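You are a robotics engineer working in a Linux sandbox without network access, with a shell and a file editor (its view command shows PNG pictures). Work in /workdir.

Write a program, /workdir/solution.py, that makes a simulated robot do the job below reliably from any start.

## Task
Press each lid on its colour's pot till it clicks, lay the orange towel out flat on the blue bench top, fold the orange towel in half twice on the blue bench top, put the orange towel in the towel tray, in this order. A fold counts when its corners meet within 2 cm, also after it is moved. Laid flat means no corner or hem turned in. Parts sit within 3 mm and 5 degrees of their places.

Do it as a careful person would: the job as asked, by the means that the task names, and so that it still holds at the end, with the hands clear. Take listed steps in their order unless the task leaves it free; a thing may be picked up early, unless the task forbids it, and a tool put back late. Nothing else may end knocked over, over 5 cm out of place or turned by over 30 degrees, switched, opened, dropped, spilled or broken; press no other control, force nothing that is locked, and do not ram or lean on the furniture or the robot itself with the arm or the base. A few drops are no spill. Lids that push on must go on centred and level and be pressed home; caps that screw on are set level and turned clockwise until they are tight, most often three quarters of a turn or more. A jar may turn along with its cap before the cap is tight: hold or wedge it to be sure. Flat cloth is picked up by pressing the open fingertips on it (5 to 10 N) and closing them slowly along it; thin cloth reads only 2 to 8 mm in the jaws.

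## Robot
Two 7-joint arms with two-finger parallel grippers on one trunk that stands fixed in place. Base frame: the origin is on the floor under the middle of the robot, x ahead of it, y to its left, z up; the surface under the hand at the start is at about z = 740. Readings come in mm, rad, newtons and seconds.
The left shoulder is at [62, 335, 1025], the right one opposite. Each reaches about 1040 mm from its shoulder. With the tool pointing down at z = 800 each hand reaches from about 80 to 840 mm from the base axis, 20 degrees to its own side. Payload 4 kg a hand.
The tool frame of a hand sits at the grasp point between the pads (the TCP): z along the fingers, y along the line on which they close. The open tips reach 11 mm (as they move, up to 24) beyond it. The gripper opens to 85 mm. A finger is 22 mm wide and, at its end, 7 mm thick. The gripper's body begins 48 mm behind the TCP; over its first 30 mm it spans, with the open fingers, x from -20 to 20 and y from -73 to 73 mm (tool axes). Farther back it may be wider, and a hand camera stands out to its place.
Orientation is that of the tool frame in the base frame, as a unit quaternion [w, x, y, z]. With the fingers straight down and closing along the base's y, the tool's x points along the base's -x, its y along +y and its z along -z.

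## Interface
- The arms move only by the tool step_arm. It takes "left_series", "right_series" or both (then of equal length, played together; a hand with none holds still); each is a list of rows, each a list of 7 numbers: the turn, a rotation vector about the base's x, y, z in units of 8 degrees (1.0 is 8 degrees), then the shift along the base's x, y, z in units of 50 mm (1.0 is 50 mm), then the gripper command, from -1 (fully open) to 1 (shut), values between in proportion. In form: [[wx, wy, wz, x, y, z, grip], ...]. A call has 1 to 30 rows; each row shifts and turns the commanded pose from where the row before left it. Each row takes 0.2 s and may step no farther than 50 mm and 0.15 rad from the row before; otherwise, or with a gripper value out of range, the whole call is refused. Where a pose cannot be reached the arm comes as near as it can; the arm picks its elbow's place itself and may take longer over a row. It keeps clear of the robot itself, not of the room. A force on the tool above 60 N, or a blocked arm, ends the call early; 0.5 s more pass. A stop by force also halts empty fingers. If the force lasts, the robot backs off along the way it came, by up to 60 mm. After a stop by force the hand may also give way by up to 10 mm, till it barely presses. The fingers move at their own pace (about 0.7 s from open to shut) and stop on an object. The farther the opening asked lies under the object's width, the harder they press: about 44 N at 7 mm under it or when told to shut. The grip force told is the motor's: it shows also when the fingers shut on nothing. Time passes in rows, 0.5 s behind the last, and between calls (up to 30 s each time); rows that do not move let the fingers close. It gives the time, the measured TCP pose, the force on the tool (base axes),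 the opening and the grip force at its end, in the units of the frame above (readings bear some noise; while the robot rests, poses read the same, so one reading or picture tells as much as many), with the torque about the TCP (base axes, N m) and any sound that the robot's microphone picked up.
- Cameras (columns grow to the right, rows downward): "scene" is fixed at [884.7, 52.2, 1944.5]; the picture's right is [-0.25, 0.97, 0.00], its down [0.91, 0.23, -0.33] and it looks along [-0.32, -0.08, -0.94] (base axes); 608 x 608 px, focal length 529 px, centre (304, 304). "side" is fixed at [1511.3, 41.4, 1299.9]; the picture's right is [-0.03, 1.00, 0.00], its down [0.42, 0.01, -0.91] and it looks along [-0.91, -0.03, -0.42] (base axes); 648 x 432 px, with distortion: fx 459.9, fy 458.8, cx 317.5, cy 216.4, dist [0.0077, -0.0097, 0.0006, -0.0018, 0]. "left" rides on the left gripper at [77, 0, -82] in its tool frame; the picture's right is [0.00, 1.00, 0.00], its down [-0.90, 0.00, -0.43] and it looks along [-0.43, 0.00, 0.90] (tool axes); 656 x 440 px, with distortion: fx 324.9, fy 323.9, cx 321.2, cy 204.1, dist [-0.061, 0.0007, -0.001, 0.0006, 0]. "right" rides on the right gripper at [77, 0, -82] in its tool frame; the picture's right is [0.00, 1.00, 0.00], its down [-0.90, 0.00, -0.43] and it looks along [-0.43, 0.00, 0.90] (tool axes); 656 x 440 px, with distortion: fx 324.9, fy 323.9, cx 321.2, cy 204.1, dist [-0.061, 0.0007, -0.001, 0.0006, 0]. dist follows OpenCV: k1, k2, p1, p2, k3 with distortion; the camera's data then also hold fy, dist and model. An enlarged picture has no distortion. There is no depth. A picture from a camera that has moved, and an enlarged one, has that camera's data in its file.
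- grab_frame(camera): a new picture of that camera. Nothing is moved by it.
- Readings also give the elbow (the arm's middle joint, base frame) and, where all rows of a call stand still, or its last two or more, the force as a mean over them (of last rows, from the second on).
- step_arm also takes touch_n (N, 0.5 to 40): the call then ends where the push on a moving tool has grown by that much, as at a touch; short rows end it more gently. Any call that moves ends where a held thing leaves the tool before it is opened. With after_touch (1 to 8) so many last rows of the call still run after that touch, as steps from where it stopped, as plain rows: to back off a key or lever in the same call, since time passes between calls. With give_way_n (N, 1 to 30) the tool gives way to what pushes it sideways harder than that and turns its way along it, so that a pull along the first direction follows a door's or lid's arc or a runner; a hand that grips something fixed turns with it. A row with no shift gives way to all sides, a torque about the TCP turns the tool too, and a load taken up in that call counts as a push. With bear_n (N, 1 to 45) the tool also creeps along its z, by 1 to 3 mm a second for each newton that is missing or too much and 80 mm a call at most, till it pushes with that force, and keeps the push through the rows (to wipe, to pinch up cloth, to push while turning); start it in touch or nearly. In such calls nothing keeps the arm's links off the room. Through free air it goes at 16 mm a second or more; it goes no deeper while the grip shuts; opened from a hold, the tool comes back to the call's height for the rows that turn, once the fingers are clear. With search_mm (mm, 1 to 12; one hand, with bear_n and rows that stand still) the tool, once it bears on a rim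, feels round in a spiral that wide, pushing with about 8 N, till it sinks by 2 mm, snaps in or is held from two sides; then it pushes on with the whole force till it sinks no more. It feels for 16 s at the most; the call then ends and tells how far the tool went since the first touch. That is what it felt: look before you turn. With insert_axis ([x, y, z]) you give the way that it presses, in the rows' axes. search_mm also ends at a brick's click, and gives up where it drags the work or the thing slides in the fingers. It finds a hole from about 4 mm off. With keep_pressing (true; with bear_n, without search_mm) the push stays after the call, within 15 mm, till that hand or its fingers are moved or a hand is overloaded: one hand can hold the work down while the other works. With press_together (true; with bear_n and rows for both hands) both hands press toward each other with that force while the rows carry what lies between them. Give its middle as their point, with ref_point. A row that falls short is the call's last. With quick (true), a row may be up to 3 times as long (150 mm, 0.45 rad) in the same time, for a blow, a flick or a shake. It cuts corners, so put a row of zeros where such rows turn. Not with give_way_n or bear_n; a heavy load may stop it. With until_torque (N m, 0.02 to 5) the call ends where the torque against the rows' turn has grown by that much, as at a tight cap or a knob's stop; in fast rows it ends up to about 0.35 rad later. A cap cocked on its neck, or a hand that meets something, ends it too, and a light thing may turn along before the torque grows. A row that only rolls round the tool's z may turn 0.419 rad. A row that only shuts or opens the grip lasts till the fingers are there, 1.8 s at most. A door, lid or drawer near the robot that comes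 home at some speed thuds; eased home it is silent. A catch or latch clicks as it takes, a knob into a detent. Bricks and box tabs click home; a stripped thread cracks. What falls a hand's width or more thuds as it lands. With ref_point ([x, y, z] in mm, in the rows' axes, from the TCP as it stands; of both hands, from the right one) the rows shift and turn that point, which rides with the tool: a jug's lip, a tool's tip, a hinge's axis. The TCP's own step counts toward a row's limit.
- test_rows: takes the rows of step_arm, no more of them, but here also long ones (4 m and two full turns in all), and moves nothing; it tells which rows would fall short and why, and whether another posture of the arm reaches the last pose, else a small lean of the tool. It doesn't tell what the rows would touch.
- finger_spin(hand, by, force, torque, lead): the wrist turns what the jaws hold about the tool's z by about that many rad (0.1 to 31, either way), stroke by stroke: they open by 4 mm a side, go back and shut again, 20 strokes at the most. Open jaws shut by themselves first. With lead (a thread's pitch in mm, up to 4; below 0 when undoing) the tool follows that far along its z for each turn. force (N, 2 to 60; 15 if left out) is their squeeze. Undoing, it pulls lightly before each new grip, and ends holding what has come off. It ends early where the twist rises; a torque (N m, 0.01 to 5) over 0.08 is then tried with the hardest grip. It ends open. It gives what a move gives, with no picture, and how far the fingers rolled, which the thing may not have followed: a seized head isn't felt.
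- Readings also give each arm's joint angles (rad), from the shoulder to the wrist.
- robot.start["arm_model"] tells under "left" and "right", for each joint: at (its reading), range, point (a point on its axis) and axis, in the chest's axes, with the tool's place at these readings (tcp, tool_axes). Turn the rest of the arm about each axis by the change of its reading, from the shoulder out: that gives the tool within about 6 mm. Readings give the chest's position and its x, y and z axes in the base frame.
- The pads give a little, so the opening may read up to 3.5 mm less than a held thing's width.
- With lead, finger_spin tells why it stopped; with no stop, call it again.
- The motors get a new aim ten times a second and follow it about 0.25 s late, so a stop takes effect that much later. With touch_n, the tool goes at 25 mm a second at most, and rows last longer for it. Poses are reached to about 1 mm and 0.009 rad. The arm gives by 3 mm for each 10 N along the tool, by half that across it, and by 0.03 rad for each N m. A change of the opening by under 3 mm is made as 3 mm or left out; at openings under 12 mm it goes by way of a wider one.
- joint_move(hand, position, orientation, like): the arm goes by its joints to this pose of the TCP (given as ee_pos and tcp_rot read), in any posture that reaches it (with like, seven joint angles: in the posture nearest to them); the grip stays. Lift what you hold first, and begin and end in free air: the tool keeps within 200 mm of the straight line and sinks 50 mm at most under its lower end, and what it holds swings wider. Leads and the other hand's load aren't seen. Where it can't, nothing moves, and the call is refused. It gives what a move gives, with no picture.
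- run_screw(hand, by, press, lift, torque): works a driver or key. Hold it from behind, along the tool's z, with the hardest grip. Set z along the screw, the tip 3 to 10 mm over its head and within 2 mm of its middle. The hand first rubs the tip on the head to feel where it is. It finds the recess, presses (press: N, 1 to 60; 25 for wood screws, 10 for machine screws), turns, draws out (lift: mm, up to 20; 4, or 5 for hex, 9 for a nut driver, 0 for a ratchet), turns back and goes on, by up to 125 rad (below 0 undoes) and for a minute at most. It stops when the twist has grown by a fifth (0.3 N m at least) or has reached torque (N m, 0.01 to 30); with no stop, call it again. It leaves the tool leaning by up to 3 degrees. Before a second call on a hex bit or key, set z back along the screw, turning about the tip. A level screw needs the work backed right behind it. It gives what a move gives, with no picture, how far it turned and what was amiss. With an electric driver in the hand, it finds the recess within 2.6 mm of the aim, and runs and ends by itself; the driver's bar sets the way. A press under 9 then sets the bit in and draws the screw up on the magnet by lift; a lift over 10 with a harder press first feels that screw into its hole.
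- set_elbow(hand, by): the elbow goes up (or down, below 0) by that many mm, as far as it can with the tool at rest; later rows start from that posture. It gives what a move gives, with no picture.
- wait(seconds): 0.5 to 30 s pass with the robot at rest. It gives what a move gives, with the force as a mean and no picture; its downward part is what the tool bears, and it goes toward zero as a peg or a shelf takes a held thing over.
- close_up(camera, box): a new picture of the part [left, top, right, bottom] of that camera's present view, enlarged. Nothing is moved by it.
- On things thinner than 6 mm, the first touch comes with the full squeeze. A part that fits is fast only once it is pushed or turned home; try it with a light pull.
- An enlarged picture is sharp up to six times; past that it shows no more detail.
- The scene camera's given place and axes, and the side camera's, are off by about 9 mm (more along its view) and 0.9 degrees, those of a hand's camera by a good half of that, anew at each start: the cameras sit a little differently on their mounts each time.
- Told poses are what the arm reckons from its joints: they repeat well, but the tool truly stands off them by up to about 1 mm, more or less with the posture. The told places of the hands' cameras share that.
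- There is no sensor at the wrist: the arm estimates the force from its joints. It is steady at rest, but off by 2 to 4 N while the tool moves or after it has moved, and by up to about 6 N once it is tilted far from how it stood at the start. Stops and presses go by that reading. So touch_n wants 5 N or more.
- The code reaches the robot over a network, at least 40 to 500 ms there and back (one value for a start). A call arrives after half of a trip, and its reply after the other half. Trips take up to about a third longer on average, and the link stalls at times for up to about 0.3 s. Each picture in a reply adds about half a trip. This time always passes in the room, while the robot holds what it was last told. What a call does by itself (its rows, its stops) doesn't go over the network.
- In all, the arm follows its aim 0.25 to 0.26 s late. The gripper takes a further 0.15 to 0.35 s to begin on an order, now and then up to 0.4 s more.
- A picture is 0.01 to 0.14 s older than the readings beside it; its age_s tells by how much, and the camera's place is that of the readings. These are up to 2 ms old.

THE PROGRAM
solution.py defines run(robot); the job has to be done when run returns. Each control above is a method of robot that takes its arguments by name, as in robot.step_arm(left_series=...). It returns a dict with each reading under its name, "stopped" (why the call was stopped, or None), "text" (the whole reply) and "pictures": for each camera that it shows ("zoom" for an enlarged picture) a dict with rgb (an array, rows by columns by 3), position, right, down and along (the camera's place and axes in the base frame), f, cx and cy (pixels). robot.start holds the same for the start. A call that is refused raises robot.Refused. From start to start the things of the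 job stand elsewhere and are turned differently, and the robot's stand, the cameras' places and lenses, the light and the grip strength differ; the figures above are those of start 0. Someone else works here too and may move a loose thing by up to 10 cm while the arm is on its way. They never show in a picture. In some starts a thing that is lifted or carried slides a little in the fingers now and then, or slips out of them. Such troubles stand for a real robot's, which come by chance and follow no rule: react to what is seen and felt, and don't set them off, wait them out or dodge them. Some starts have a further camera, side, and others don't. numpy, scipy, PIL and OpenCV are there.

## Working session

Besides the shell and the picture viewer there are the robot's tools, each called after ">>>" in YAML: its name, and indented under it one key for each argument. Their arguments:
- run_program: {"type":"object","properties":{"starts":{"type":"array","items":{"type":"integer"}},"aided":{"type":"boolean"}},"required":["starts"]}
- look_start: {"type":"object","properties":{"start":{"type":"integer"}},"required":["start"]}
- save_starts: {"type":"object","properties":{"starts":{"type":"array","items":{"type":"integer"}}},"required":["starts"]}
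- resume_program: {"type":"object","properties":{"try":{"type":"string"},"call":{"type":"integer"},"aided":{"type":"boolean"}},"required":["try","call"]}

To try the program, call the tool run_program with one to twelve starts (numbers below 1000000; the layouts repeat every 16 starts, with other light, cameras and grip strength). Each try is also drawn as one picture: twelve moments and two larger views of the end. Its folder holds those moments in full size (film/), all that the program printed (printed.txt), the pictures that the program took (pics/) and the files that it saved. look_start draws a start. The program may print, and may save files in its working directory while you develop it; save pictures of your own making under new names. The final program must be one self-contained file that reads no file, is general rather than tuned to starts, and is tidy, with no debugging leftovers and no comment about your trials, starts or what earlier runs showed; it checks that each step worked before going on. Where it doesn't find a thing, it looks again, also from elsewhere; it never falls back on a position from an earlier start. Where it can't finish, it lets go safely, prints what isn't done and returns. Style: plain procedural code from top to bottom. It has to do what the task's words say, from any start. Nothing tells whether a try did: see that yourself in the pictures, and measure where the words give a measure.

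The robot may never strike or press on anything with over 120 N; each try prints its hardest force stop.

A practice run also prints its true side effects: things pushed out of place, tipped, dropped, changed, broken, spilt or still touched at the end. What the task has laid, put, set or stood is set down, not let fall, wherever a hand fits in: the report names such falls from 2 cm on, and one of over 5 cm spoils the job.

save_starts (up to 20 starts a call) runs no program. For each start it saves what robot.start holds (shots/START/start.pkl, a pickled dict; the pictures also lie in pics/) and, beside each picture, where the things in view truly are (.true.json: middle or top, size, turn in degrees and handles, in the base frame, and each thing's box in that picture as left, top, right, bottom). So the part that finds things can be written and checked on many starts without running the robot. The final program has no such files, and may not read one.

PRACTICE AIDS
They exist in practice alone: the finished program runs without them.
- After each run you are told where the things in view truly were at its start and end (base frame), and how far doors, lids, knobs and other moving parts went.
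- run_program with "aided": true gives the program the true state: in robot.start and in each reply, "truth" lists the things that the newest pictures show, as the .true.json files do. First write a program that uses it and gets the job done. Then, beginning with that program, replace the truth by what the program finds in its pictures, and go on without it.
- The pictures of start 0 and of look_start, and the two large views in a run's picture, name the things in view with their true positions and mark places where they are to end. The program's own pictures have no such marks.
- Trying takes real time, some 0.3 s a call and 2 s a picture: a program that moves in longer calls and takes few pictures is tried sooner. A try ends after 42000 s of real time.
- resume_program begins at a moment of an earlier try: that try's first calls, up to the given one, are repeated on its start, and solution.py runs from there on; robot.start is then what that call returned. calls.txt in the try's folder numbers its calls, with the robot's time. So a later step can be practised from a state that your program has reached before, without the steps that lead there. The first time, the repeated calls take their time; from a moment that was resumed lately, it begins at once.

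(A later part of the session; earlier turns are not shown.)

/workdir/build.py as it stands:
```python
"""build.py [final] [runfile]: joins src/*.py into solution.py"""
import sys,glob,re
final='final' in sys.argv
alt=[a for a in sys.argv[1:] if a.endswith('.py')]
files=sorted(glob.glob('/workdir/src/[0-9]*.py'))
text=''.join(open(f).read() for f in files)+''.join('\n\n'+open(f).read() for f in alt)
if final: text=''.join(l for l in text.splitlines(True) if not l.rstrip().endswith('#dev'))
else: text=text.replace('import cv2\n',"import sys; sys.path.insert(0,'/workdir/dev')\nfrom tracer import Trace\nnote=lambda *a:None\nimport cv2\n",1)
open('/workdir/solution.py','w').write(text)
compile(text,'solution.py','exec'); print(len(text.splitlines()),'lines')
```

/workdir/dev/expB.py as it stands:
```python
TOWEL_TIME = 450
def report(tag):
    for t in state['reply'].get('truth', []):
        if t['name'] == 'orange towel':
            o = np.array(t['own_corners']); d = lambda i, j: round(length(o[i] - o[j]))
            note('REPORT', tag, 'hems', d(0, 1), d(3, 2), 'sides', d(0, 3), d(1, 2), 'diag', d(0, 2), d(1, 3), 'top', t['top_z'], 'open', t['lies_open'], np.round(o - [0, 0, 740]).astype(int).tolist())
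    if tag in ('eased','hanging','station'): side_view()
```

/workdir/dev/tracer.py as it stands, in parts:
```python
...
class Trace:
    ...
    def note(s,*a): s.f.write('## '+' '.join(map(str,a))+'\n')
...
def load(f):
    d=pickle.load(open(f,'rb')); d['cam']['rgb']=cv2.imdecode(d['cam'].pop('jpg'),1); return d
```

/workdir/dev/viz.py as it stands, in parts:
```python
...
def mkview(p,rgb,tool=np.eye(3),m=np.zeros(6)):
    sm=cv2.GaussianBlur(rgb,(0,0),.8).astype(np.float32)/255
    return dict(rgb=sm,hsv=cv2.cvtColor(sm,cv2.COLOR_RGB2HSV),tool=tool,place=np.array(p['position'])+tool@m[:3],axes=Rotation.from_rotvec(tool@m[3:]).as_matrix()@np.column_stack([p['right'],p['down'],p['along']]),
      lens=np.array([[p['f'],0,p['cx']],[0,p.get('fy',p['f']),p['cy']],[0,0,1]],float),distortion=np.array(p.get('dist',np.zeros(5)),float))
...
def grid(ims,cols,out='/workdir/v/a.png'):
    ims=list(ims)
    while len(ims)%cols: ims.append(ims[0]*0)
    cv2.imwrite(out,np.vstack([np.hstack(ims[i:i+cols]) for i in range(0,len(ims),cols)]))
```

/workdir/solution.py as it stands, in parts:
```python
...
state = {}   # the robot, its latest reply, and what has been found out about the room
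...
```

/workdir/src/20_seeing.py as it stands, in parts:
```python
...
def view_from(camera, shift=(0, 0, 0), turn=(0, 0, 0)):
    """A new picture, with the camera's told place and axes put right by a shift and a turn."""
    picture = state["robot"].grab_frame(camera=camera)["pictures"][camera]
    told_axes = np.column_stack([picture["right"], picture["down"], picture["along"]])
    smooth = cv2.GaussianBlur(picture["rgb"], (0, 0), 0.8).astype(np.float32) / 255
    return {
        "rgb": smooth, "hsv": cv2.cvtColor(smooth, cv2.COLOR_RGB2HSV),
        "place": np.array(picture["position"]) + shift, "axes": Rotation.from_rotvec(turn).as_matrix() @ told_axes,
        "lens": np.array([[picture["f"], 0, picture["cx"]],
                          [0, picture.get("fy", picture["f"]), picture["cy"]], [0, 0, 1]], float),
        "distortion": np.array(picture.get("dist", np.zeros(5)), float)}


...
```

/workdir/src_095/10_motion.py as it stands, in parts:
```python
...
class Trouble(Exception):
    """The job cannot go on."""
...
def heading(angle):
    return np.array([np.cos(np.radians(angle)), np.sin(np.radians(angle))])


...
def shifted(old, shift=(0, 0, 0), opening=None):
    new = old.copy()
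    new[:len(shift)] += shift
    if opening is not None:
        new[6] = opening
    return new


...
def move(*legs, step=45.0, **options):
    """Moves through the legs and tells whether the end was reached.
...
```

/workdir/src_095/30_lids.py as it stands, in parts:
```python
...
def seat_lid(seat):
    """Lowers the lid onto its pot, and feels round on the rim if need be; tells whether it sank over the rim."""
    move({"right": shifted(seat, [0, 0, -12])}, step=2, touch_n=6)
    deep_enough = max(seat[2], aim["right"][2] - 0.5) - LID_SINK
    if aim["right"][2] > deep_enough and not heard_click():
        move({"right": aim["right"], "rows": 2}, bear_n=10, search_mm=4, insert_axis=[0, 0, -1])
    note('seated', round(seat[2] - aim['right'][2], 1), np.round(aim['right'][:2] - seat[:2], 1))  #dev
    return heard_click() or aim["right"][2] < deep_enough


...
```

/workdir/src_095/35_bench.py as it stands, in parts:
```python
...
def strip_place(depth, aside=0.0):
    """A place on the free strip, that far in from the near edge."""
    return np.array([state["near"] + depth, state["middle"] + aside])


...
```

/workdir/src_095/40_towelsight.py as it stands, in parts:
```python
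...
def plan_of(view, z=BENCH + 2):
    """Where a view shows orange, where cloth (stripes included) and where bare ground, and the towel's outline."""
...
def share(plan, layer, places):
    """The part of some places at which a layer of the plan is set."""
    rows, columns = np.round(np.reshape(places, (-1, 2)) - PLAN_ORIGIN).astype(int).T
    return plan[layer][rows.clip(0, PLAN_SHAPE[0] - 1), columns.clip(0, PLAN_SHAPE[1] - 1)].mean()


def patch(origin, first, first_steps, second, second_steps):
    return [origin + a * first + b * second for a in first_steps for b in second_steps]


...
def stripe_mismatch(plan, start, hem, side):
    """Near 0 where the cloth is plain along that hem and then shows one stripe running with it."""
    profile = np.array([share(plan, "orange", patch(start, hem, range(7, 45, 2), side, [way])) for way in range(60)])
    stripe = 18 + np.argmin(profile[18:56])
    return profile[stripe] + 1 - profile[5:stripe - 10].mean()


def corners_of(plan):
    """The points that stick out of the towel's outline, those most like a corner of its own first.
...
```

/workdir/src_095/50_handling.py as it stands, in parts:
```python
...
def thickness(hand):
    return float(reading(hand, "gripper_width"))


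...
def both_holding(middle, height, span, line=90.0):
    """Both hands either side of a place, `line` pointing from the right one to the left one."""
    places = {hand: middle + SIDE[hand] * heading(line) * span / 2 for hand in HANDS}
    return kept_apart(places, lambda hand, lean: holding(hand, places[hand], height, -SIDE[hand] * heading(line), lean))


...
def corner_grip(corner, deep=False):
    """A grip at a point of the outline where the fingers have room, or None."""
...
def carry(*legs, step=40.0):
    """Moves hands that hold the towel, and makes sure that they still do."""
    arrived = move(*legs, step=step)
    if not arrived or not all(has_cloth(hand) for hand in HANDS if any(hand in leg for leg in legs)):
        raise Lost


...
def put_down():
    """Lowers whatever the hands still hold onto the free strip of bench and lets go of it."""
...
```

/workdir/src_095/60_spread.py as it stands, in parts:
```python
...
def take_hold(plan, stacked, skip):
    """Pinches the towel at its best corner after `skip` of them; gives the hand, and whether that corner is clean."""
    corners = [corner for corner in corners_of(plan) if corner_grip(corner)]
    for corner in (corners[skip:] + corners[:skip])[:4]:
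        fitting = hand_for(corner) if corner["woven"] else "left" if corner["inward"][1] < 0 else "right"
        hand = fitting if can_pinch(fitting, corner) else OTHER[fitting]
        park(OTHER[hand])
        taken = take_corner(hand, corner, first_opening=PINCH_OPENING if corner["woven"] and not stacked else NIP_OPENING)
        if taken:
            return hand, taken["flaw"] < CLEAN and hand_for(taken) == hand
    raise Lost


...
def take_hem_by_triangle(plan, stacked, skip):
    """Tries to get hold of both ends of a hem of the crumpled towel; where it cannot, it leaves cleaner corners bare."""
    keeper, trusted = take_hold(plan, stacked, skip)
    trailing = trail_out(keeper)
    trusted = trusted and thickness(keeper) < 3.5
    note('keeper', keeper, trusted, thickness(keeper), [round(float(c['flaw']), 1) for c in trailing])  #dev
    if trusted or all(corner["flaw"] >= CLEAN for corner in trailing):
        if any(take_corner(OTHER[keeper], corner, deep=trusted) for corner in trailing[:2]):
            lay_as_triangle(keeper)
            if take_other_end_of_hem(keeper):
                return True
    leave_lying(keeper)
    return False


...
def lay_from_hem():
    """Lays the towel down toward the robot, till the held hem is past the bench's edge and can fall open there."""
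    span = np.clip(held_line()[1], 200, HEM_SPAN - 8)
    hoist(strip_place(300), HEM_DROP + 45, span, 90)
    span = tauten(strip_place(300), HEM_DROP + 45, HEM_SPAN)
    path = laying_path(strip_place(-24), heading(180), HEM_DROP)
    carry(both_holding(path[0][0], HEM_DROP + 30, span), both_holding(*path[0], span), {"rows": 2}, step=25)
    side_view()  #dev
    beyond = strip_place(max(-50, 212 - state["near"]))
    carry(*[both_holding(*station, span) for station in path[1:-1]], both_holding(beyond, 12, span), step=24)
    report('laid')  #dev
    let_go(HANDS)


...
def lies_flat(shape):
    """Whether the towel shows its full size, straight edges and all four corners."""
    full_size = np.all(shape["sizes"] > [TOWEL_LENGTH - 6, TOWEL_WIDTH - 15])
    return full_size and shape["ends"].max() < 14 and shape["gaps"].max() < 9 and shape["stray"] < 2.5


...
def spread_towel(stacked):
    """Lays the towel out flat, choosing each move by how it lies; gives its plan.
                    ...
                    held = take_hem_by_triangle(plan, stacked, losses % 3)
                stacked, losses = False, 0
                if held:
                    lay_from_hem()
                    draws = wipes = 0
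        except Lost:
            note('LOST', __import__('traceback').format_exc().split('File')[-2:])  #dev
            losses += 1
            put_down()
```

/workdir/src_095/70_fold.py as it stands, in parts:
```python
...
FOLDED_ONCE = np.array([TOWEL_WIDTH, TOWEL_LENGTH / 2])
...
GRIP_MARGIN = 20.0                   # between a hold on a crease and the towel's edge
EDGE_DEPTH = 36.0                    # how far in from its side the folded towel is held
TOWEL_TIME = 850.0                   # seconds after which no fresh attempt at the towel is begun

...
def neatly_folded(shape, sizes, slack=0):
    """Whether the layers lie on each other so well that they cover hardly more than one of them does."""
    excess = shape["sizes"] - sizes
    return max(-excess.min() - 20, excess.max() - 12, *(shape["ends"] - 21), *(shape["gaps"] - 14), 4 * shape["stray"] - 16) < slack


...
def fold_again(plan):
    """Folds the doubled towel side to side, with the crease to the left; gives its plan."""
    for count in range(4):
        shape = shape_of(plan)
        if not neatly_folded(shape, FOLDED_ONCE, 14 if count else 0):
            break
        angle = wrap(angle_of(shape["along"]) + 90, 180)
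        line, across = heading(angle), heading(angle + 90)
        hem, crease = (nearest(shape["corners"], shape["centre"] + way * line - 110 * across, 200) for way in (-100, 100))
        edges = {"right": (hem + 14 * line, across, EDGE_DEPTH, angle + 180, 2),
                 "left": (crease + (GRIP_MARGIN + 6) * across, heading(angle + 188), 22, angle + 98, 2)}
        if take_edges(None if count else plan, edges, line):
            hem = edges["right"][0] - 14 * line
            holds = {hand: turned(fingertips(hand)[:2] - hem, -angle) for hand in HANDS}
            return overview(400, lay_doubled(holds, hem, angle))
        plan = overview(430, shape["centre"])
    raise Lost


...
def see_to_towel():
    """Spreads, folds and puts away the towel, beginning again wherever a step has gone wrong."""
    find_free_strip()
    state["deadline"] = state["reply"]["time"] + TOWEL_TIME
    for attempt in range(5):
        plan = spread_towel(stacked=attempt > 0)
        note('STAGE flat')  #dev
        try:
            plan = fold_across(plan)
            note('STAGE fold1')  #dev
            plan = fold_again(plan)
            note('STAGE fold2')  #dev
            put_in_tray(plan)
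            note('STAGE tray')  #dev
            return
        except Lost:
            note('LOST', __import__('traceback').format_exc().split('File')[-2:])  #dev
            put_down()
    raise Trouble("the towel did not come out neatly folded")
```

View /workdir/runs/080_start125/film/08_450s.png

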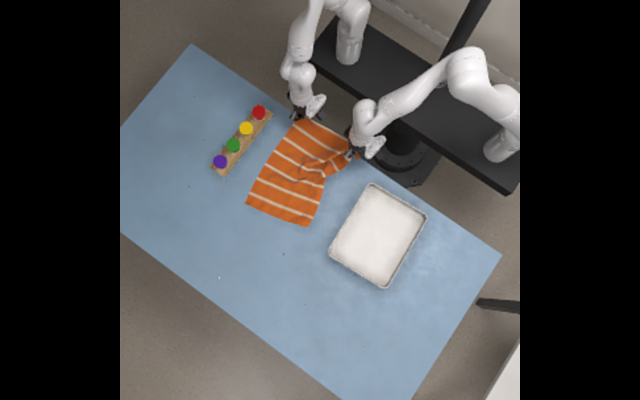

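```bash
cd /workdir && python3 build.py dev/expB.py && cat > dev/scenetest.py <<'E'
import sys; sys.path.insert(0,'/workdir/dev')
from viz import *
ims=[]
for run in sorted(glob.glob('/workdir/runs/080_*')):
    n=run.split('start')[-1]; p=pickle.load(open(f'/workdir/shots/{n}/start.pkl','rb'))['pictures']['scene']
    best=None
    for f in sorted(glob.glob(run+'/film/*.png')):
        im=cv2.resize(cv2.imread(f)[:,120:520,::-1],(608,608),interpolation=cv2.INTER_CUBIC)
        pl=s.plan_of(mkview(p,im))
        if best is None or pl['cloth'].sum()>best[0]: best=(pl['cloth'].sum(),pl,f)
    for pl in (s.plan_of(mkview(p,p['rgb'])),best[1]):
        im=(pl['rgb'][...,::-1]*255).astype(np.uint8).copy()
        cs=cv2.findContours(pl['cloth'],cv2.RETR_LIST,cv2.CHAIN_APPROX_NONE)[0]; cv2.drawContours(im,cs,-1,(255,0,0),3)
        im=cv2.resize(im[:760,100:1200],None,fx=.29,fy=.29,interpolation=cv2.INTER_AREA); cv2.putText(im,n,(4,16),0,.5,(0,255,255),2); ims.append(im)
grid(ims,6)
E
python3 dev/scenetest.py
```

```text
1659 lines
```

View /workdir/v/a.png

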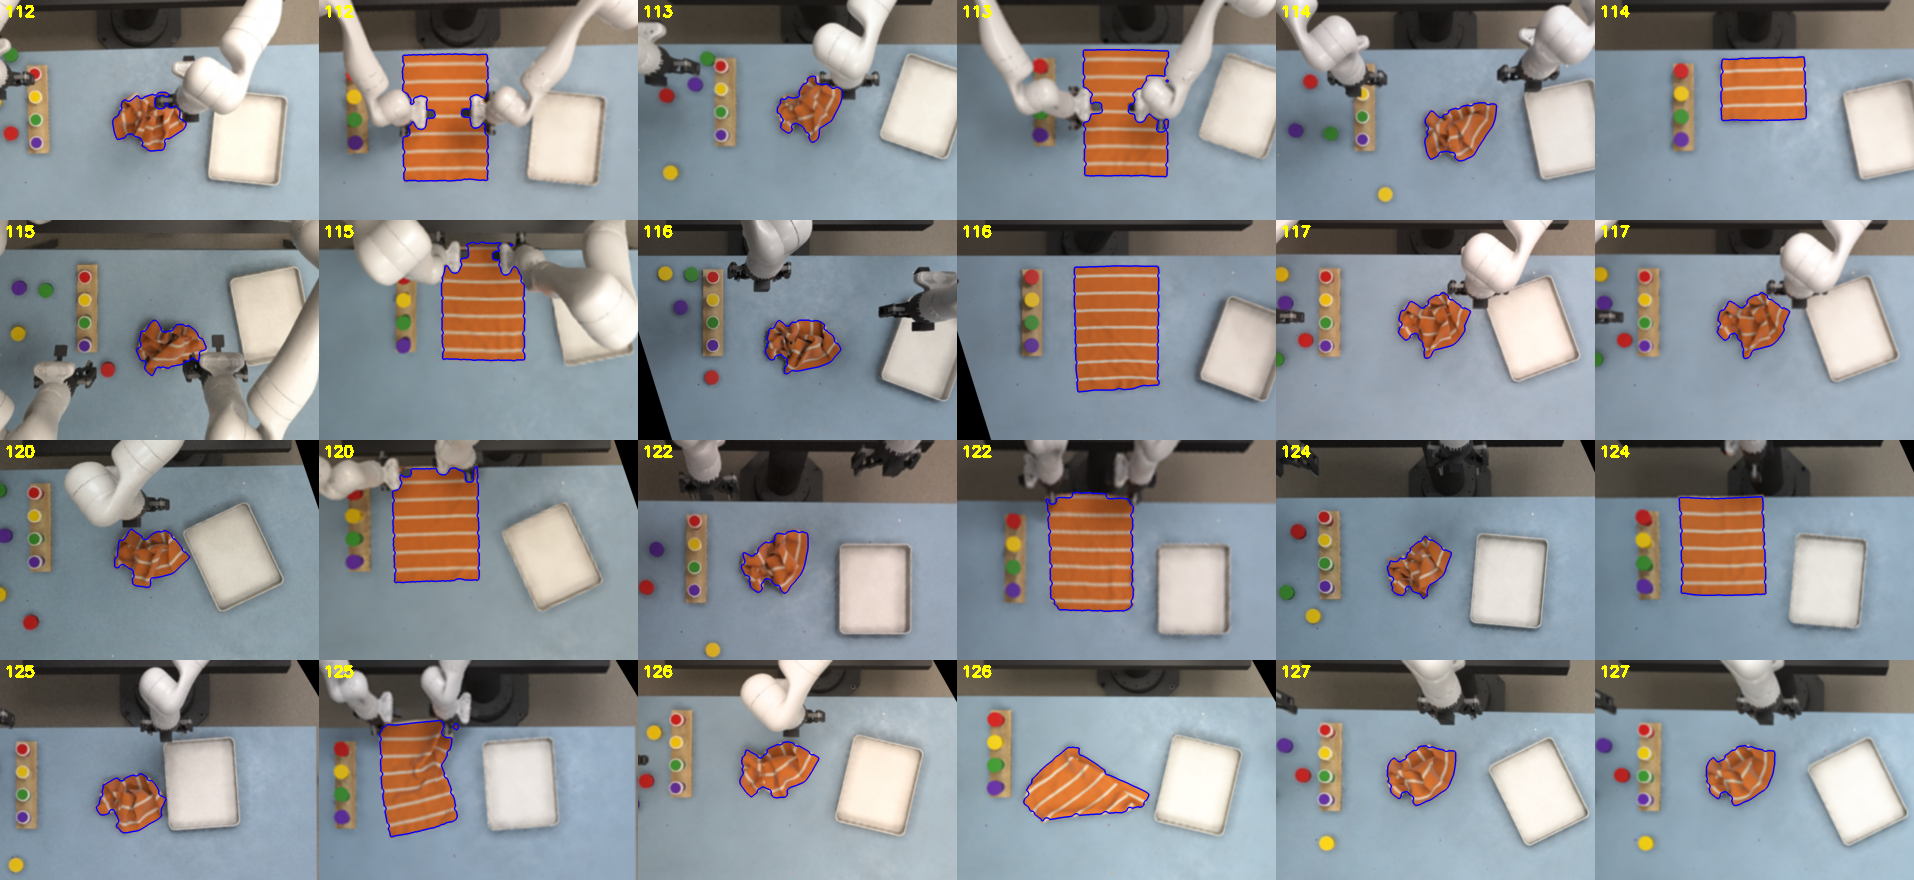

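```bash
cd /workdir && cat > dev/ed.py <<'E'
def sub(f,a,b):
    s=open('/workdir/src/'+f).read(); assert s.count(a)==1,(f,a,s.count(a)); open('/workdir/src/'+f,'w').write(s.replace(a,b))
E
python3 - <<'E'
import sys; sys.path.insert(0,'dev')
from ed import sub
sub('70_fold.py','EDGE_DEPTH = 36.0 ','EDGE_DEPTH = 41.0 ')
sub('70_fold.py','TOWEL_TIME = 850.0                   #','TOWEL_TIME = 2500.0                  #')
sub('30_lids.py','''    move({"right": shifted(seat, [0, 0, -12])}, step=2, touch_n=6)
''','''    if move({"right": shifted(seat, [0, 0, -13])}, step=2, touch_n=6):
        return False
''')
sub('60_spread.py','''    """Lays the towel down toward the robot, till the held hem is past the bench's edge and can fall open there."""''',
'''    """Lays the towel down toward the robot, till the held hem is past the bench's edge and can fall open there.

    A towel that trails bunched up would slide off, so that one is left well in on the bench.
    """''')
sub('60_spread.py','''    beyond = strip_place(max(-50, 212 - state["near"]))
    carry(*[both_holding(*station, span) for station in path[1:-1]], both_holding(beyond, 12, span), step=24)
''','''    carry(*[both_holding(*station, span) for station in path[1:-1]], step=24)
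    inner_strip = patch(strip_place(120), heading(0), range(0, 290, 10), heading(90), range(-200, 201, 10))
    covered = share(plan_of(view_from("scene")), "cloth", inner_strip)
    note('covered', round(covered, 2))  #dev
    depth, height = (max(-50, 212 - state["near"]), 12) if covered > 0.47 else (130, 28)
    carry(both_holding(strip_place(depth), height, span), step=24)
''')
sub('60_spread.py','''shape["ends"].max() < 14 and shape["gaps"].max() < 9 and shape["stray"] < 2.5''','''shape["ends"].max() < 15 and shape["gaps"].max() < 9 and shape["stray"] < 3.2''')
sub('40_towelsight.py','stripe = 18 + np.argmin(profile[18:56])','stripe = 24 + np.argmin(profile[24:48])')
sub('60_spread.py','''    """Pinches the towel at its best corner after `skip` of them; gives the hand, and whether that corner is clean."""
    corners = [corner for corner in corners_of(plan) if corner_grip(corner)]
''','''    """Pinches the towel at its best corner after `skip` of them; gives the hand, and whether that corner is clean.

    Once it has been folded, its own corners are those on the near right.
    """
    corners = [corner for corner in corners_of(plan) if corner_grip(corner)]
    if stacked:
        corners.sort(key=lambda corner: corner["tip"].sum())
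''')
sub('60_spread.py','''    trusted = trusted and thickness(keeper) < 3.5
''','''    if not trailing:
        put_down()
        return False
    trusted = trusted and thickness(keeper) < 3.5
''')
sub('70_fold.py','''excess.max() - 12, *(shape["ends"] - 21)''','''excess.max() - 5, *(shape["ends"] - 15)''')
sub('70_fold.py','neatly_folded(shape, FOLDED_ONCE, 14 if count else 0)','neatly_folded(shape, FOLDED_ONCE, 20 if count else 5)')
sub('70_fold.py','''    for attempt in range(5):
        plan = spread_towel(stacked=attempt > 0)
''','''    stacked = False
    while state["reply"]["time"] < state["deadline"]:
        plan = spread_towel(stacked)
''')
sub('70_fold.py','''            put_down()
    raise Trouble("the towel did not''','''            put_down()
            stacked = True
    raise Trouble("the towel did not''')
E
sed -i 's/^TOWEL_TIME = 450/TOWEL_TIME = 750/' dev/expB.py; python3 build.py dev/expB.py; grep -h "## seated" runs/080_*/trace.txt | awk '{print $3}' | sort -n | tr '\n' ' '
```

```text
1677 lines
6.6 6.6 6.7 6.7 6.8 6.8 6.8 6.8 6.8 6.9 6.9 7.0 7.1 7.1 7.1 7.2 7.2 7.3 7.3 7.3 7.3 7.4 7.4 7.4 7.4 7.4 7.4 7.5 7.5 7.5 7.5 7.6 7.6 7.6 7.6 7.7 7.7 7.8 7.8 7.9 7.9 8.0 8.0 8.0 8.2 12.9 
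```

>>> run_program:
  starts: [131,133,134,135,136,137,138,139,140,141,142,143]
  aided: true

```text
start 131: the program ran to its end; ended at 1035 s after 524 calls; force stops 0; side effects: none; picture: runs/097_start131/film.png
truly, at the start (base frame, mm): red pot lid middle [631.0, -178.0, 746.0], turned 45.0 degrees; yellow pot lid middle [507.0, -486.0, 746.0], turned -10.0 degrees; green pot lid middle [360.0, -393.0, 746.0], turned 75.0 degrees; purple pot lid middle [351.0, -485.0, 746.0], turned -122.0 degrees; orange towel middle [548.0, 20.0, 758.0], its own corners [[542.0, 2.0, 741.0], [555.0, -84.0, 748.0], [647.0, -23.0, 767.0], [589.0, 148.0, 741.0]], 25% lying open; blue bench top top [580.0, 50.0, 740.0], turned -90.0 degrees; tray top [439.0, 381.0, 744.0], turned -79.0 degrees; towel tray middle [439.0, 381.0, 757.0], turned -79.0 degrees
truly, at the end (base frame, mm): red pot lid middle [306.0, -250.0, 783.0], turned 49.0 degrees; yellow pot lid middle [382.0, -250.0, 783.0], turned 24.0 degrees; green pot lid middle [458.0, -250.0, 783.0], turned 98.0 degrees; purple pot lid middle [534.0, -250.0, 783.0], turned -86.0 degrees; orange towel middle [440.0, -128.0, 756.0], its own corners [[407.0, -174.0, 793.0], [407.0, -140.0, 741.0], [423.0, -126.0, 741.0], [423.0, -146.0, 764.0]], 20% lying open; blue bench top top [580.0, 50.0, 740.0], turned -90.0 degrees; tray top [439.0, 381.0, 744.0], turned -79.0 degrees; towel tray middle [439.0, 381.0, 757.0], turned -79.0 degrees
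Stopped, as the towel could not be laid out flat in time. Not done: spreading and folding the towel and putting it in the tray

start 133: the program ran to its end; ended at 496 s after 301 calls; force stops 0; side effects: none; picture: runs/097_start133/film.png
truly, at the start (base frame, mm): red pot lid middle [565.0, -431.0, 746.0], turned -174.0 degrees; yellow pot lid middle [342.0, -514.0, 746.0], turned -98.0 degrees; green pot lid middle [631.0, -531.0, 746.0], turned -125.0 degrees; purple pot lid middle [438.0, -500.0, 746.0], turned -137.0 degrees; orange towel middle [502.0, -14.0, 757.0], its own corners [[492.0, -43.0, 741.0], [533.0, -120.0, 751.0], [621.0, -6.0, 741.0], [462.0, 133.0, 741.0]], 28% lying open; blue bench top top [630.0, -50.0, 740.0], turned -90.0 degrees; tray top [523.0, 333.0, 744.0], turned -70.0 degrees; towel tray middle [523.0, 333.0, 757.0], turned -70.0 degrees
truly, at the end (base frame, mm): red pot lid middle [356.0, -350.0, 783.0], turned -166.0 degrees; yellow pot lid middle [432.0, -350.0, 783.0], turned -67.0 degrees; green pot lid middle [508.0, -350.0, 783.0], turned -107.0 degrees; purple pot lid middle [584.0, -350.0, 783.0], turned -115.0 degrees; orange towel middle [548.0, 351.0, 751.0], its own corners [[505.0, 236.0, 748.0], [509.0, 232.0, 746.0], [502.0, 235.0, 745.0], [508.0, 353.0, 755.0]], 25% lying open; blue bench top top [630.0, -50.0, 740.0], turned -90.0 degrees; tray top [523.0, 333.0, 744.0], turned -70.0 degrees; towel tray middle [523.0, 333.0, 757.0], turned -70.0 degrees
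The lids are on, and the towel lies folded in the tray.

start 134: the program ran to its end; ended at 1080 s after 513 calls; force stops 0; side effects: none; picture: runs/097_start134/film.png
truly, at the start (base frame, mm): red pot lid middle [733.0, -423.0, 746.0], turned -67.0 degrees; yellow pot lid middle [546.0, -400.0, 746.0], turned -9.0 degrees; green pot lid middle [559.0, -503.0, 746.0], turned 49.0 degrees; purple pot lid middle [451.0, -428.0, 746.0], turned -126.0 degrees; orange towel middle [578.0, -1.0, 758.0], its own corners [[554.0, -37.0, 741.0], [601.0, -111.0, 757.0], [671.0, 5.0, 741.0], [549.0, 113.0, 741.0]], 24% lying open; blue bench top top [630.0, 0.0, 740.0], turned -90.0 degrees; tray top [552.0, 352.0, 744.0], turned -79.0 degrees; towel tray middle [552.0, 352.0, 757.0], turned -79.0 degrees
truly, at the end (base frame, mm): red pot lid middle [356.0, -300.0, 783.0], turned -52.0 degrees; yellow pot lid middle [432.0, -300.0, 783.0], turned 5.0 degrees; green pot lid middle [508.0, -300.0, 783.0], turned 72.0 degrees; purple pot lid middle [584.0, -300.0, 783.0], turned -109.0 degrees; orange towel middle [598.0, 4.0, 745.0], its own corners [[678.0, 230.0, 746.0], [446.0, 115.0, 741.0], [603.0, -217.0, 774.0], [486.0, -63.0, 769.0]], 56% lying open; blue bench top top [630.0, 0.0, 740.0], turned -90.0 degrees; tray top [552.0, 352.0, 744.0], turned -79.0 degrees; towel tray middle [552.0, 352.0, 757.0], turned -79.0 degrees
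Stopped, as the towel could not be laid out flat in time. Not done: spreading and folding the towel and putting it in the tray

start 135: the program ran to its end; ended at 1107 s after 520 calls; force stops 0; side effects: none; picture: runs/097_start135/film.png
truly, at the start (base frame, mm): red pot lid middle [575.0, -395.0, 746.0], turned -95.0 degrees; yellow pot lid middle [826.0, -334.0, 746.0], turned -10.0 degrees; green pot lid middle [630.0, -537.0, 746.0], turned 75.0 degrees; purple pot lid middle [419.0, -382.0, 746.0], turned 176.0 degrees; orange towel middle [576.0, 68.0, 756.0], its own corners [[563.0, 50.0, 741.0], [583.0, -34.0, 753.0], [650.0, 58.0, 741.0], [552.0, 213.0, 741.0]], 28% lying open; blue bench top top [680.0, 0.0, 740.0], turned -90.0 degrees; tray top [626.0, 357.0, 744.0], turned -102.0 degrees; towel tray middle [626.0, 357.0, 757.0], turned -102.0 degrees
truly, at the end (base frame, mm): red pot lid middle [406.0, -300.0, 783.0], turned -82.0 degrees; yellow pot lid middle [482.0, -300.0, 783.0], turned -5.0 degrees; green pot lid middle [558.0, -300.0, 783.0], turned 100.0 degrees; purple pot lid middle [634.0, -300.0, 783.0], turned -173.0 degrees; orange towel middle [564.0, -64.0, 742.0], its own corners [[727.0, -178.0, 741.0], [727.0, 47.0, 742.0], [336.0, 56.0, 741.0], [374.0, -226.0, 756.0]], 93% lying open; blue bench top top [680.0, 0.0, 740.0], turned -90.0 degrees; tray top [626.0, 357.0, 744.0], turned -102.0 degrees; towel tray middle [626.0, 357.0, 757.0], turned -102.0 degrees
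Stopped, as the towel could not be laid out flat in time. Not done: spreading and folding the towel and putting it in the tray

start 136: the program ran to its end; ended at 1219 s after 531 calls; force stops 0; side effects: none; picture: runs/097_start136/film.png
truly, at the start (base frame, mm): red pot lid middle [741.0, -435.0, 746.0], turned 127.0 degrees; yellow pot lid middle [644.0, -541.0, 746.0], turned 89.0 degrees; green pot lid middle [291.0, -541.0, 746.0], turned 87.0 degrees; purple pot lid middle [446.0, -523.0, 746.0], turned 172.0 degrees; orange towel middle [520.0, -45.0, 757.0], its own corners [[506.0, -64.0, 741.0], [517.0, -148.0, 755.0], [611.0, -63.0, 741.0], [531.0, 110.0, 741.0]], 26% lying open; blue bench top top [580.0, -100.0, 740.0], turned -90.0 degrees; tray top [529.0, 254.0, 744.0], turned -66.0 degrees; towel tray middle [529.0, 254.0, 757.0], turned -66.0 degrees
truly, at the end (base frame, mm): red pot lid middle [306.0, -400.0, 783.0], turned 117.0 degrees; yellow pot lid middle [382.0, -400.0, 783.0], turned 95.0 degrees; green pot lid middle [458.0, -400.0, 783.0], turned 120.0 degrees; purple pot lid middle [534.0, -400.0, 783.0], turned -169.0 degrees; orange towel middle [542.0, 272.0, 751.0], its own corners [[506.0, 153.0, 747.0], [502.0, 154.0, 753.0], [505.0, 158.0, 749.0], [522.0, 149.0, 747.0]], 25% lying open; blue bench top top [580.0, -100.0, 740.0], turned -90.0 degrees; tray top [529.0, 254.0, 744.0], turned -66.0 degrees; towel tray middle [529.0, 254.0, 757.0], turned -66.0 degrees
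Stopped, as the towel did not come out neatly folded. Not done: spreading and folding the towel and putting it in the tray

start 137: the program ran to its end; ended at 601 s after 306 calls; force stops 0; side effects: none; picture: runs/097_start137/film.png
truly, at the start (base frame, mm): red pot lid middle [569.0, -550.0, 746.0], turned 15.0 degrees; yellow pot lid middle [754.0, -382.0, 746.0], turned 174.0 degrees; green pot lid middle [707.0, -514.0, 746.0], turned -136.0 degrees; purple pot lid middle [472.0, -515.0, 746.0], turned 153.0 degrees; orange towel middle [623.0, -16.0, 758.0], its own corners [[634.0, -37.0, 741.0], [691.0, -107.0, 758.0], [699.0, -28.0, 741.0], [551.0, 97.0, 741.0]], 29% lying open; blue bench top top [680.0, -100.0, 740.0], turned -90.0 degrees; tray top [592.0, 329.0, 744.0], turned -95.0 degrees; towel tray middle [592.0, 329.0, 757.0], turned -95.0 degrees
truly, at the end (base frame, mm): red pot lid middle [406.0, -400.0, 783.0], turned 27.0 degrees; yellow pot lid middle [482.0, -400.0, 783.0], turned 172.0 degrees; green pot lid middle [558.0, -400.0, 783.0], turned -127.0 degrees; purple pot lid middle [634.0, -400.0, 783.0], turned 170.0 degrees; orange towel middle [605.0, 354.0, 748.0], its own corners [[503.0, 294.0, 751.0], [496.0, 291.0, 752.0], [492.0, 298.0, 745.0], [499.0, 298.0, 753.0]], 26% lying open; blue bench top top [680.0, -100.0, 740.0], turned -90.0 degrees; tray top [592.0, 329.0, 744.0], turned -95.0 degrees; towel tray middle [592.0, 329.0, 757.0], turned -95.0 degrees
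The lids are on, and the towel lies folded in the tray.

start 138: the program ran to its end; ended at 1102 s after 546 calls; force stops 0; side effects: none; picture: runs/097_start138/film.png
truly, at the start (base frame, mm): red pot lid middle [668.0, -519.0, 746.0], turned -130.0 degrees; yellow pot lid middle [880.0, -292.0, 746.0], turned 36.0 degrees; green pot lid middle [554.0, -595.0, 746.0], turned -128.0 degrees; purple pot lid middle [539.0, -485.0, 746.0], turned 51.0 degrees; orange towel middle [585.0, -89.0, 757.0], its own corners [[602.0, -108.0, 741.0], [659.0, -170.0, 758.0], [666.0, -44.0, 741.0], [489.0, 5.0, 741.0]], 28% lying open; blue bench top top [730.0, -50.0, 740.0], turned -90.0 degrees; tray top [673.0, 253.0, 744.0], turned -90.0 degrees; towel tray middle [673.0, 253.0, 757.0], turned -90.0 degrees
truly, at the end (base frame, mm): red pot lid middle [456.0, -350.0, 783.0], turned -109.0 degrees; yellow pot lid middle [532.0, -350.0, 783.0], turned 31.0 degrees; green pot lid middle [608.0, -350.0, 783.0], turned -101.0 degrees; purple pot lid middle [684.0, -350.0, 783.0], turned 68.0 degrees; orange towel middle [712.0, -108.0, 750.0], its own corners [[718.0, -279.0, 751.0], [655.0, -108.0, 745.0], [774.0, 26.0, 741.0], [566.0, -16.0, 741.0]], 38% lying open; blue bench top top [730.0, -50.0, 740.0], turned -90.0 degrees; tray top [673.0, 253.0, 744.0], turned -90.0 degrees
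Stopped, as the towel could not be laid out flat in time. Not done: spreading and folding the towel and putting it in the tray

start 139: the program ran to its end; ended at 896 s after 465 calls; force stops 0; side effects: none; picture: runs/097_start139/film.png
truly, at the start (base frame, mm): red pot lid middle [490.0, -620.0, 746.0], turned 123.0 degrees; yellow pot lid middle [467.0, -480.0, 746.0], turned -156.0 degrees; green pot lid middle [603.0, -478.0, 746.0], turned 152.0 degrees; purple pot lid middle [742.0, -420.0, 746.0], turned 123.0 degrees; orange towel middle [526.0, 40.0, 758.0], its own corners [[538.0, 14.0, 741.0], [595.0, -42.0, 751.0], [594.0, 102.0, 741.0], [411.0, 119.0, 741.0]], 24% lying open; blue bench top top [630.0, -50.0, 740.0], turned -90.0 degrees; tray top [454.0, 350.0, 744.0], turned -84.0 degrees; towel tray middle [454.0, 350.0, 757.0], turned -84.0 degrees
truly, at the end (base frame, mm): red pot lid middle [356.0, -350.0, 783.0], turned 153.0 degrees; yellow pot lid middle [432.0, -350.0, 783.0], turned -136.0 degrees; green pot lid middle [508.0, -350.0, 783.0], turned 166.0 degrees; purple pot lid middle [584.0, -350.0, 783.0], turned 130.0 degrees; orange towel middle [465.0, 369.0, 749.0], its own corners [[380.0, 287.0, 758.0], [380.0, 281.0, 747.0], [372.0, 288.0, 745.0], [375.0, 302.0, 770.0]], 25% lying open; blue bench top top [630.0, -50.0, 740.0], turned -90.0 degrees; tray top [454.0, 350.0, 744.0], turned -84.0 degrees; towel tray middle [454.0, 350.0, 757.0], turned -84.0 degrees
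The lids are on, and the towel lies folded in the tray.

start 140: the program ran to its end; ended at 1101 s after 489 calls; force stops 0; side effects: none; picture: runs/097_start140/film.png
truly, at the start (base frame, mm): red pot lid middle [489.0, -456.0, 746.0], turned -20.0 degrees; yellow pot lid middle [777.0, -409.0, 746.0], turned 74.0 degrees; green pot lid middle [696.0, -499.0, 746.0], turned 34.0 degrees; purple pot lid middle [593.0, -612.0, 746.0], turned -123.0 degrees; orange towel middle [624.0, -56.0, 758.0], its own corners [[622.0, -83.0, 741.0], [691.0, -140.0, 758.0], [723.0, -34.0, 741.0], [560.0, 68.0, 741.0]], 24% lying open; blue bench top top [730.0, -50.0, 740.0], turned -90.0 degrees; tray top [666.0, 261.0, 744.0], turned -96.0 degrees; towel tray middle [666.0, 261.0, 757.0], turned -96.0 degrees
truly, at the end (base frame, mm): red pot lid middle [456.0, -350.0, 783.0], turned -6.0 degrees; yellow pot lid middle [532.0, -350.0, 783.0], turned 78.0 degrees; green pot lid middle [608.0, -350.0, 783.0], turned 49.0 degrees; purple pot lid middle [684.0, -350.0, 783.0], turned -96.0 degrees; orange towel middle [701.0, -119.0, 747.0], its own corners [[724.0, -226.0, 749.0], [575.0, -212.0, 741.0], [673.0, 39.0, 762.0], [633.0, 5.0, 741.0]], 43% lying open; blue bench top top [730.0, -50.0, 740.0], turned -90.0 degrees; tray top [666.0, 261.0, 744.0], turned -96.0 degrees
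Stopped, as the towel could not be laid out flat in time. Not done: spreading and folding the towel and putting it in the tray

start 141: the program ran to its end; ended at 1045 s after 489 calls; force stops 0; side effects: none; picture: runs/097_start141/film.png
truly, at the start (base frame, mm): red pot lid middle [519.0, -576.0, 746.0], turned -148.0 degrees; yellow pot lid middle [845.0, -486.0, 746.0], turned 39.0 degrees; green pot lid middle [459.0, -674.0, 746.0], turned 31.0 degrees; purple pot lid middle [602.0, -605.0, 746.0], turned -131.0 degrees; orange towel middle [627.0, -103.0, 758.0], its own corners [[620.0, -126.0, 741.0], [646.0, -210.0, 767.0], [718.0, -147.0, 741.0], [619.0, 33.0, 741.0]], 27% lying open; blue bench top top [730.0, -150.0, 740.0], turned -90.0 degrees; tray top [572.0, 151.0, 744.0], turned -86.0 degrees; towel tray middle [572.0, 151.0, 757.0], turned -86.0 degrees
truly, at the end (base frame, mm): red pot lid middle [456.0, -450.0, 783.0], turned -137.0 degrees; yellow pot lid middle [532.0, -450.0, 783.0], turned 37.0 degrees; green pot lid middle [608.0, -450.0, 783.0], turned 59.0 degrees; purple pot lid middle [684.0, -450.0, 783.0], turned -115.0 degrees; orange towel middle [692.0, -183.0, 748.0], its own corners [[721.0, -359.0, 748.0], [578.0, -352.0, 741.0], [640.0, 35.0, 759.0], [745.0, -42.0, 749.0]], 57% lying open; blue bench top top [730.0, -150.0, 740.0], turned -90.0 degrees; tray top [572.0, 151.0, 744.0], turned -86.0 degrees
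Stopped, as the towel could not be laid out flat in time. Not done: spreading and folding the towel and putting it in the tray

start 142: the program ran to its end; ended at 1053 s after 505 calls; force stops 0; side effects: none; picture: runs/097_start142/film.png
truly, at the start (base frame, mm): red pot lid middle [565.0, -521.0, 746.0], turned -173.0 degrees; yellow pot lid middle [398.0, -493.0, 746.0], turned -15.0 degrees; green pot lid middle [355.0, -614.0, 746.0], turned 155.0 degrees; purple pot lid middle [645.0, -571.0, 746.0], turned 146.0 degrees; orange towel middle [525.0, -91.0, 759.0], its own corners [[505.0, -131.0, 741.0], [623.0, -162.0, 741.0], [588.0, -89.0, 741.0], [483.0, 75.0, 741.0]], 29% lying open; blue bench top top [630.0, -100.0, 740.0], turned -90.0 degrees; tray top [574.0, 279.0, 744.0], turned -103.0 degrees; towel tray middle [574.0, 279.0, 757.0], turned -103.0 degrees
truly, at the end (base frame, mm): red pot lid middle [356.0, -400.0, 783.0], turned -166.0 degrees; yellow pot lid middle [432.0, -400.0, 783.0], turned 0.0 degrees; green pot lid middle [508.0, -400.0, 783.0], turned -170.0 degrees; purple pot lid middle [584.0, -400.0, 783.0], turned 161.0 degrees; orange towel middle [522.0, -127.0, 741.0], its own corners [[309.0, 18.0, 746.0], [305.0, -274.0, 742.0], [734.0, -272.0, 741.0], [728.0, 5.0, 741.0]], 98% lying open; blue bench top top [630.0, -100.0, 740.0], turned -90.0 degrees; tray top [574.0, 279.0, 744.0], turned -103.0 degrees; towel tray middle [574.0, 279.0, 757.0], turned -103.0 degrees
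Stopped, as the towel could not be laid out flat in time. Not done: spreading and folding the towel and putting it in the tray

start 143: the program ran to its end; ended at 1054 s after 493 calls; force stops 0; side effects: none; picture: runs/097_start143/film.png
truly, at the start (base frame, mm): red pot lid middle [550.0, -444.0, 746.0], turned 176.0 degrees; yellow pot lid middle [780.0, -360.0, 746.0], turned -9.0 degrees; green pot lid middle [621.0, -565.0, 746.0], turned 50.0 degrees; purple pot lid middle [449.0, -507.0, 746.0], turned -26.0 degrees; orange towel middle [552.0, -63.0, 760.0], its own corners [[544.0, -91.0, 741.0], [605.0, -151.0, 746.0], [630.0, -51.0, 741.0], [457.0, 72.0, 741.0]], 28% lying open; blue bench top top [680.0, -50.0, 740.0], turned -90.0 degrees; tray top [598.0, 358.0, 744.0], turned -63.0 degrees; towel tray middle [598.0, 358.0, 757.0], turned -63.0 degrees
truly, at the end (base frame, mm): red pot lid middle [406.0, -350.0, 783.0], turned -174.0 degrees; yellow pot lid middle [482.0, -350.0, 783.0], turned -8.0 degrees; green pot lid middle [558.0, -350.0, 783.0], turned 71.0 degrees; purple pot lid middle [634.0, -350.0, 783.0], turned -3.0 degrees; orange towel middle [472.0, -28.0, 743.0], its own corners [[362.0, 122.0, 753.0], [363.0, -168.0, 745.0], [397.0, -196.0, 741.0], [361.0, 97.0, 747.0]], 52% lying open; blue bench top top [680.0, -50.0, 740.0], turned -90.0 degrees; tray top [598.0, 358.0, 744.0], turned -63.0 degrees; towel tray middle [598.0, 358.0, 757.0], turned -63.0 degrees
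Stopped, as the towel did not come out neatly folded. Not done: spreading and folding the towel and putting it in the tray
```

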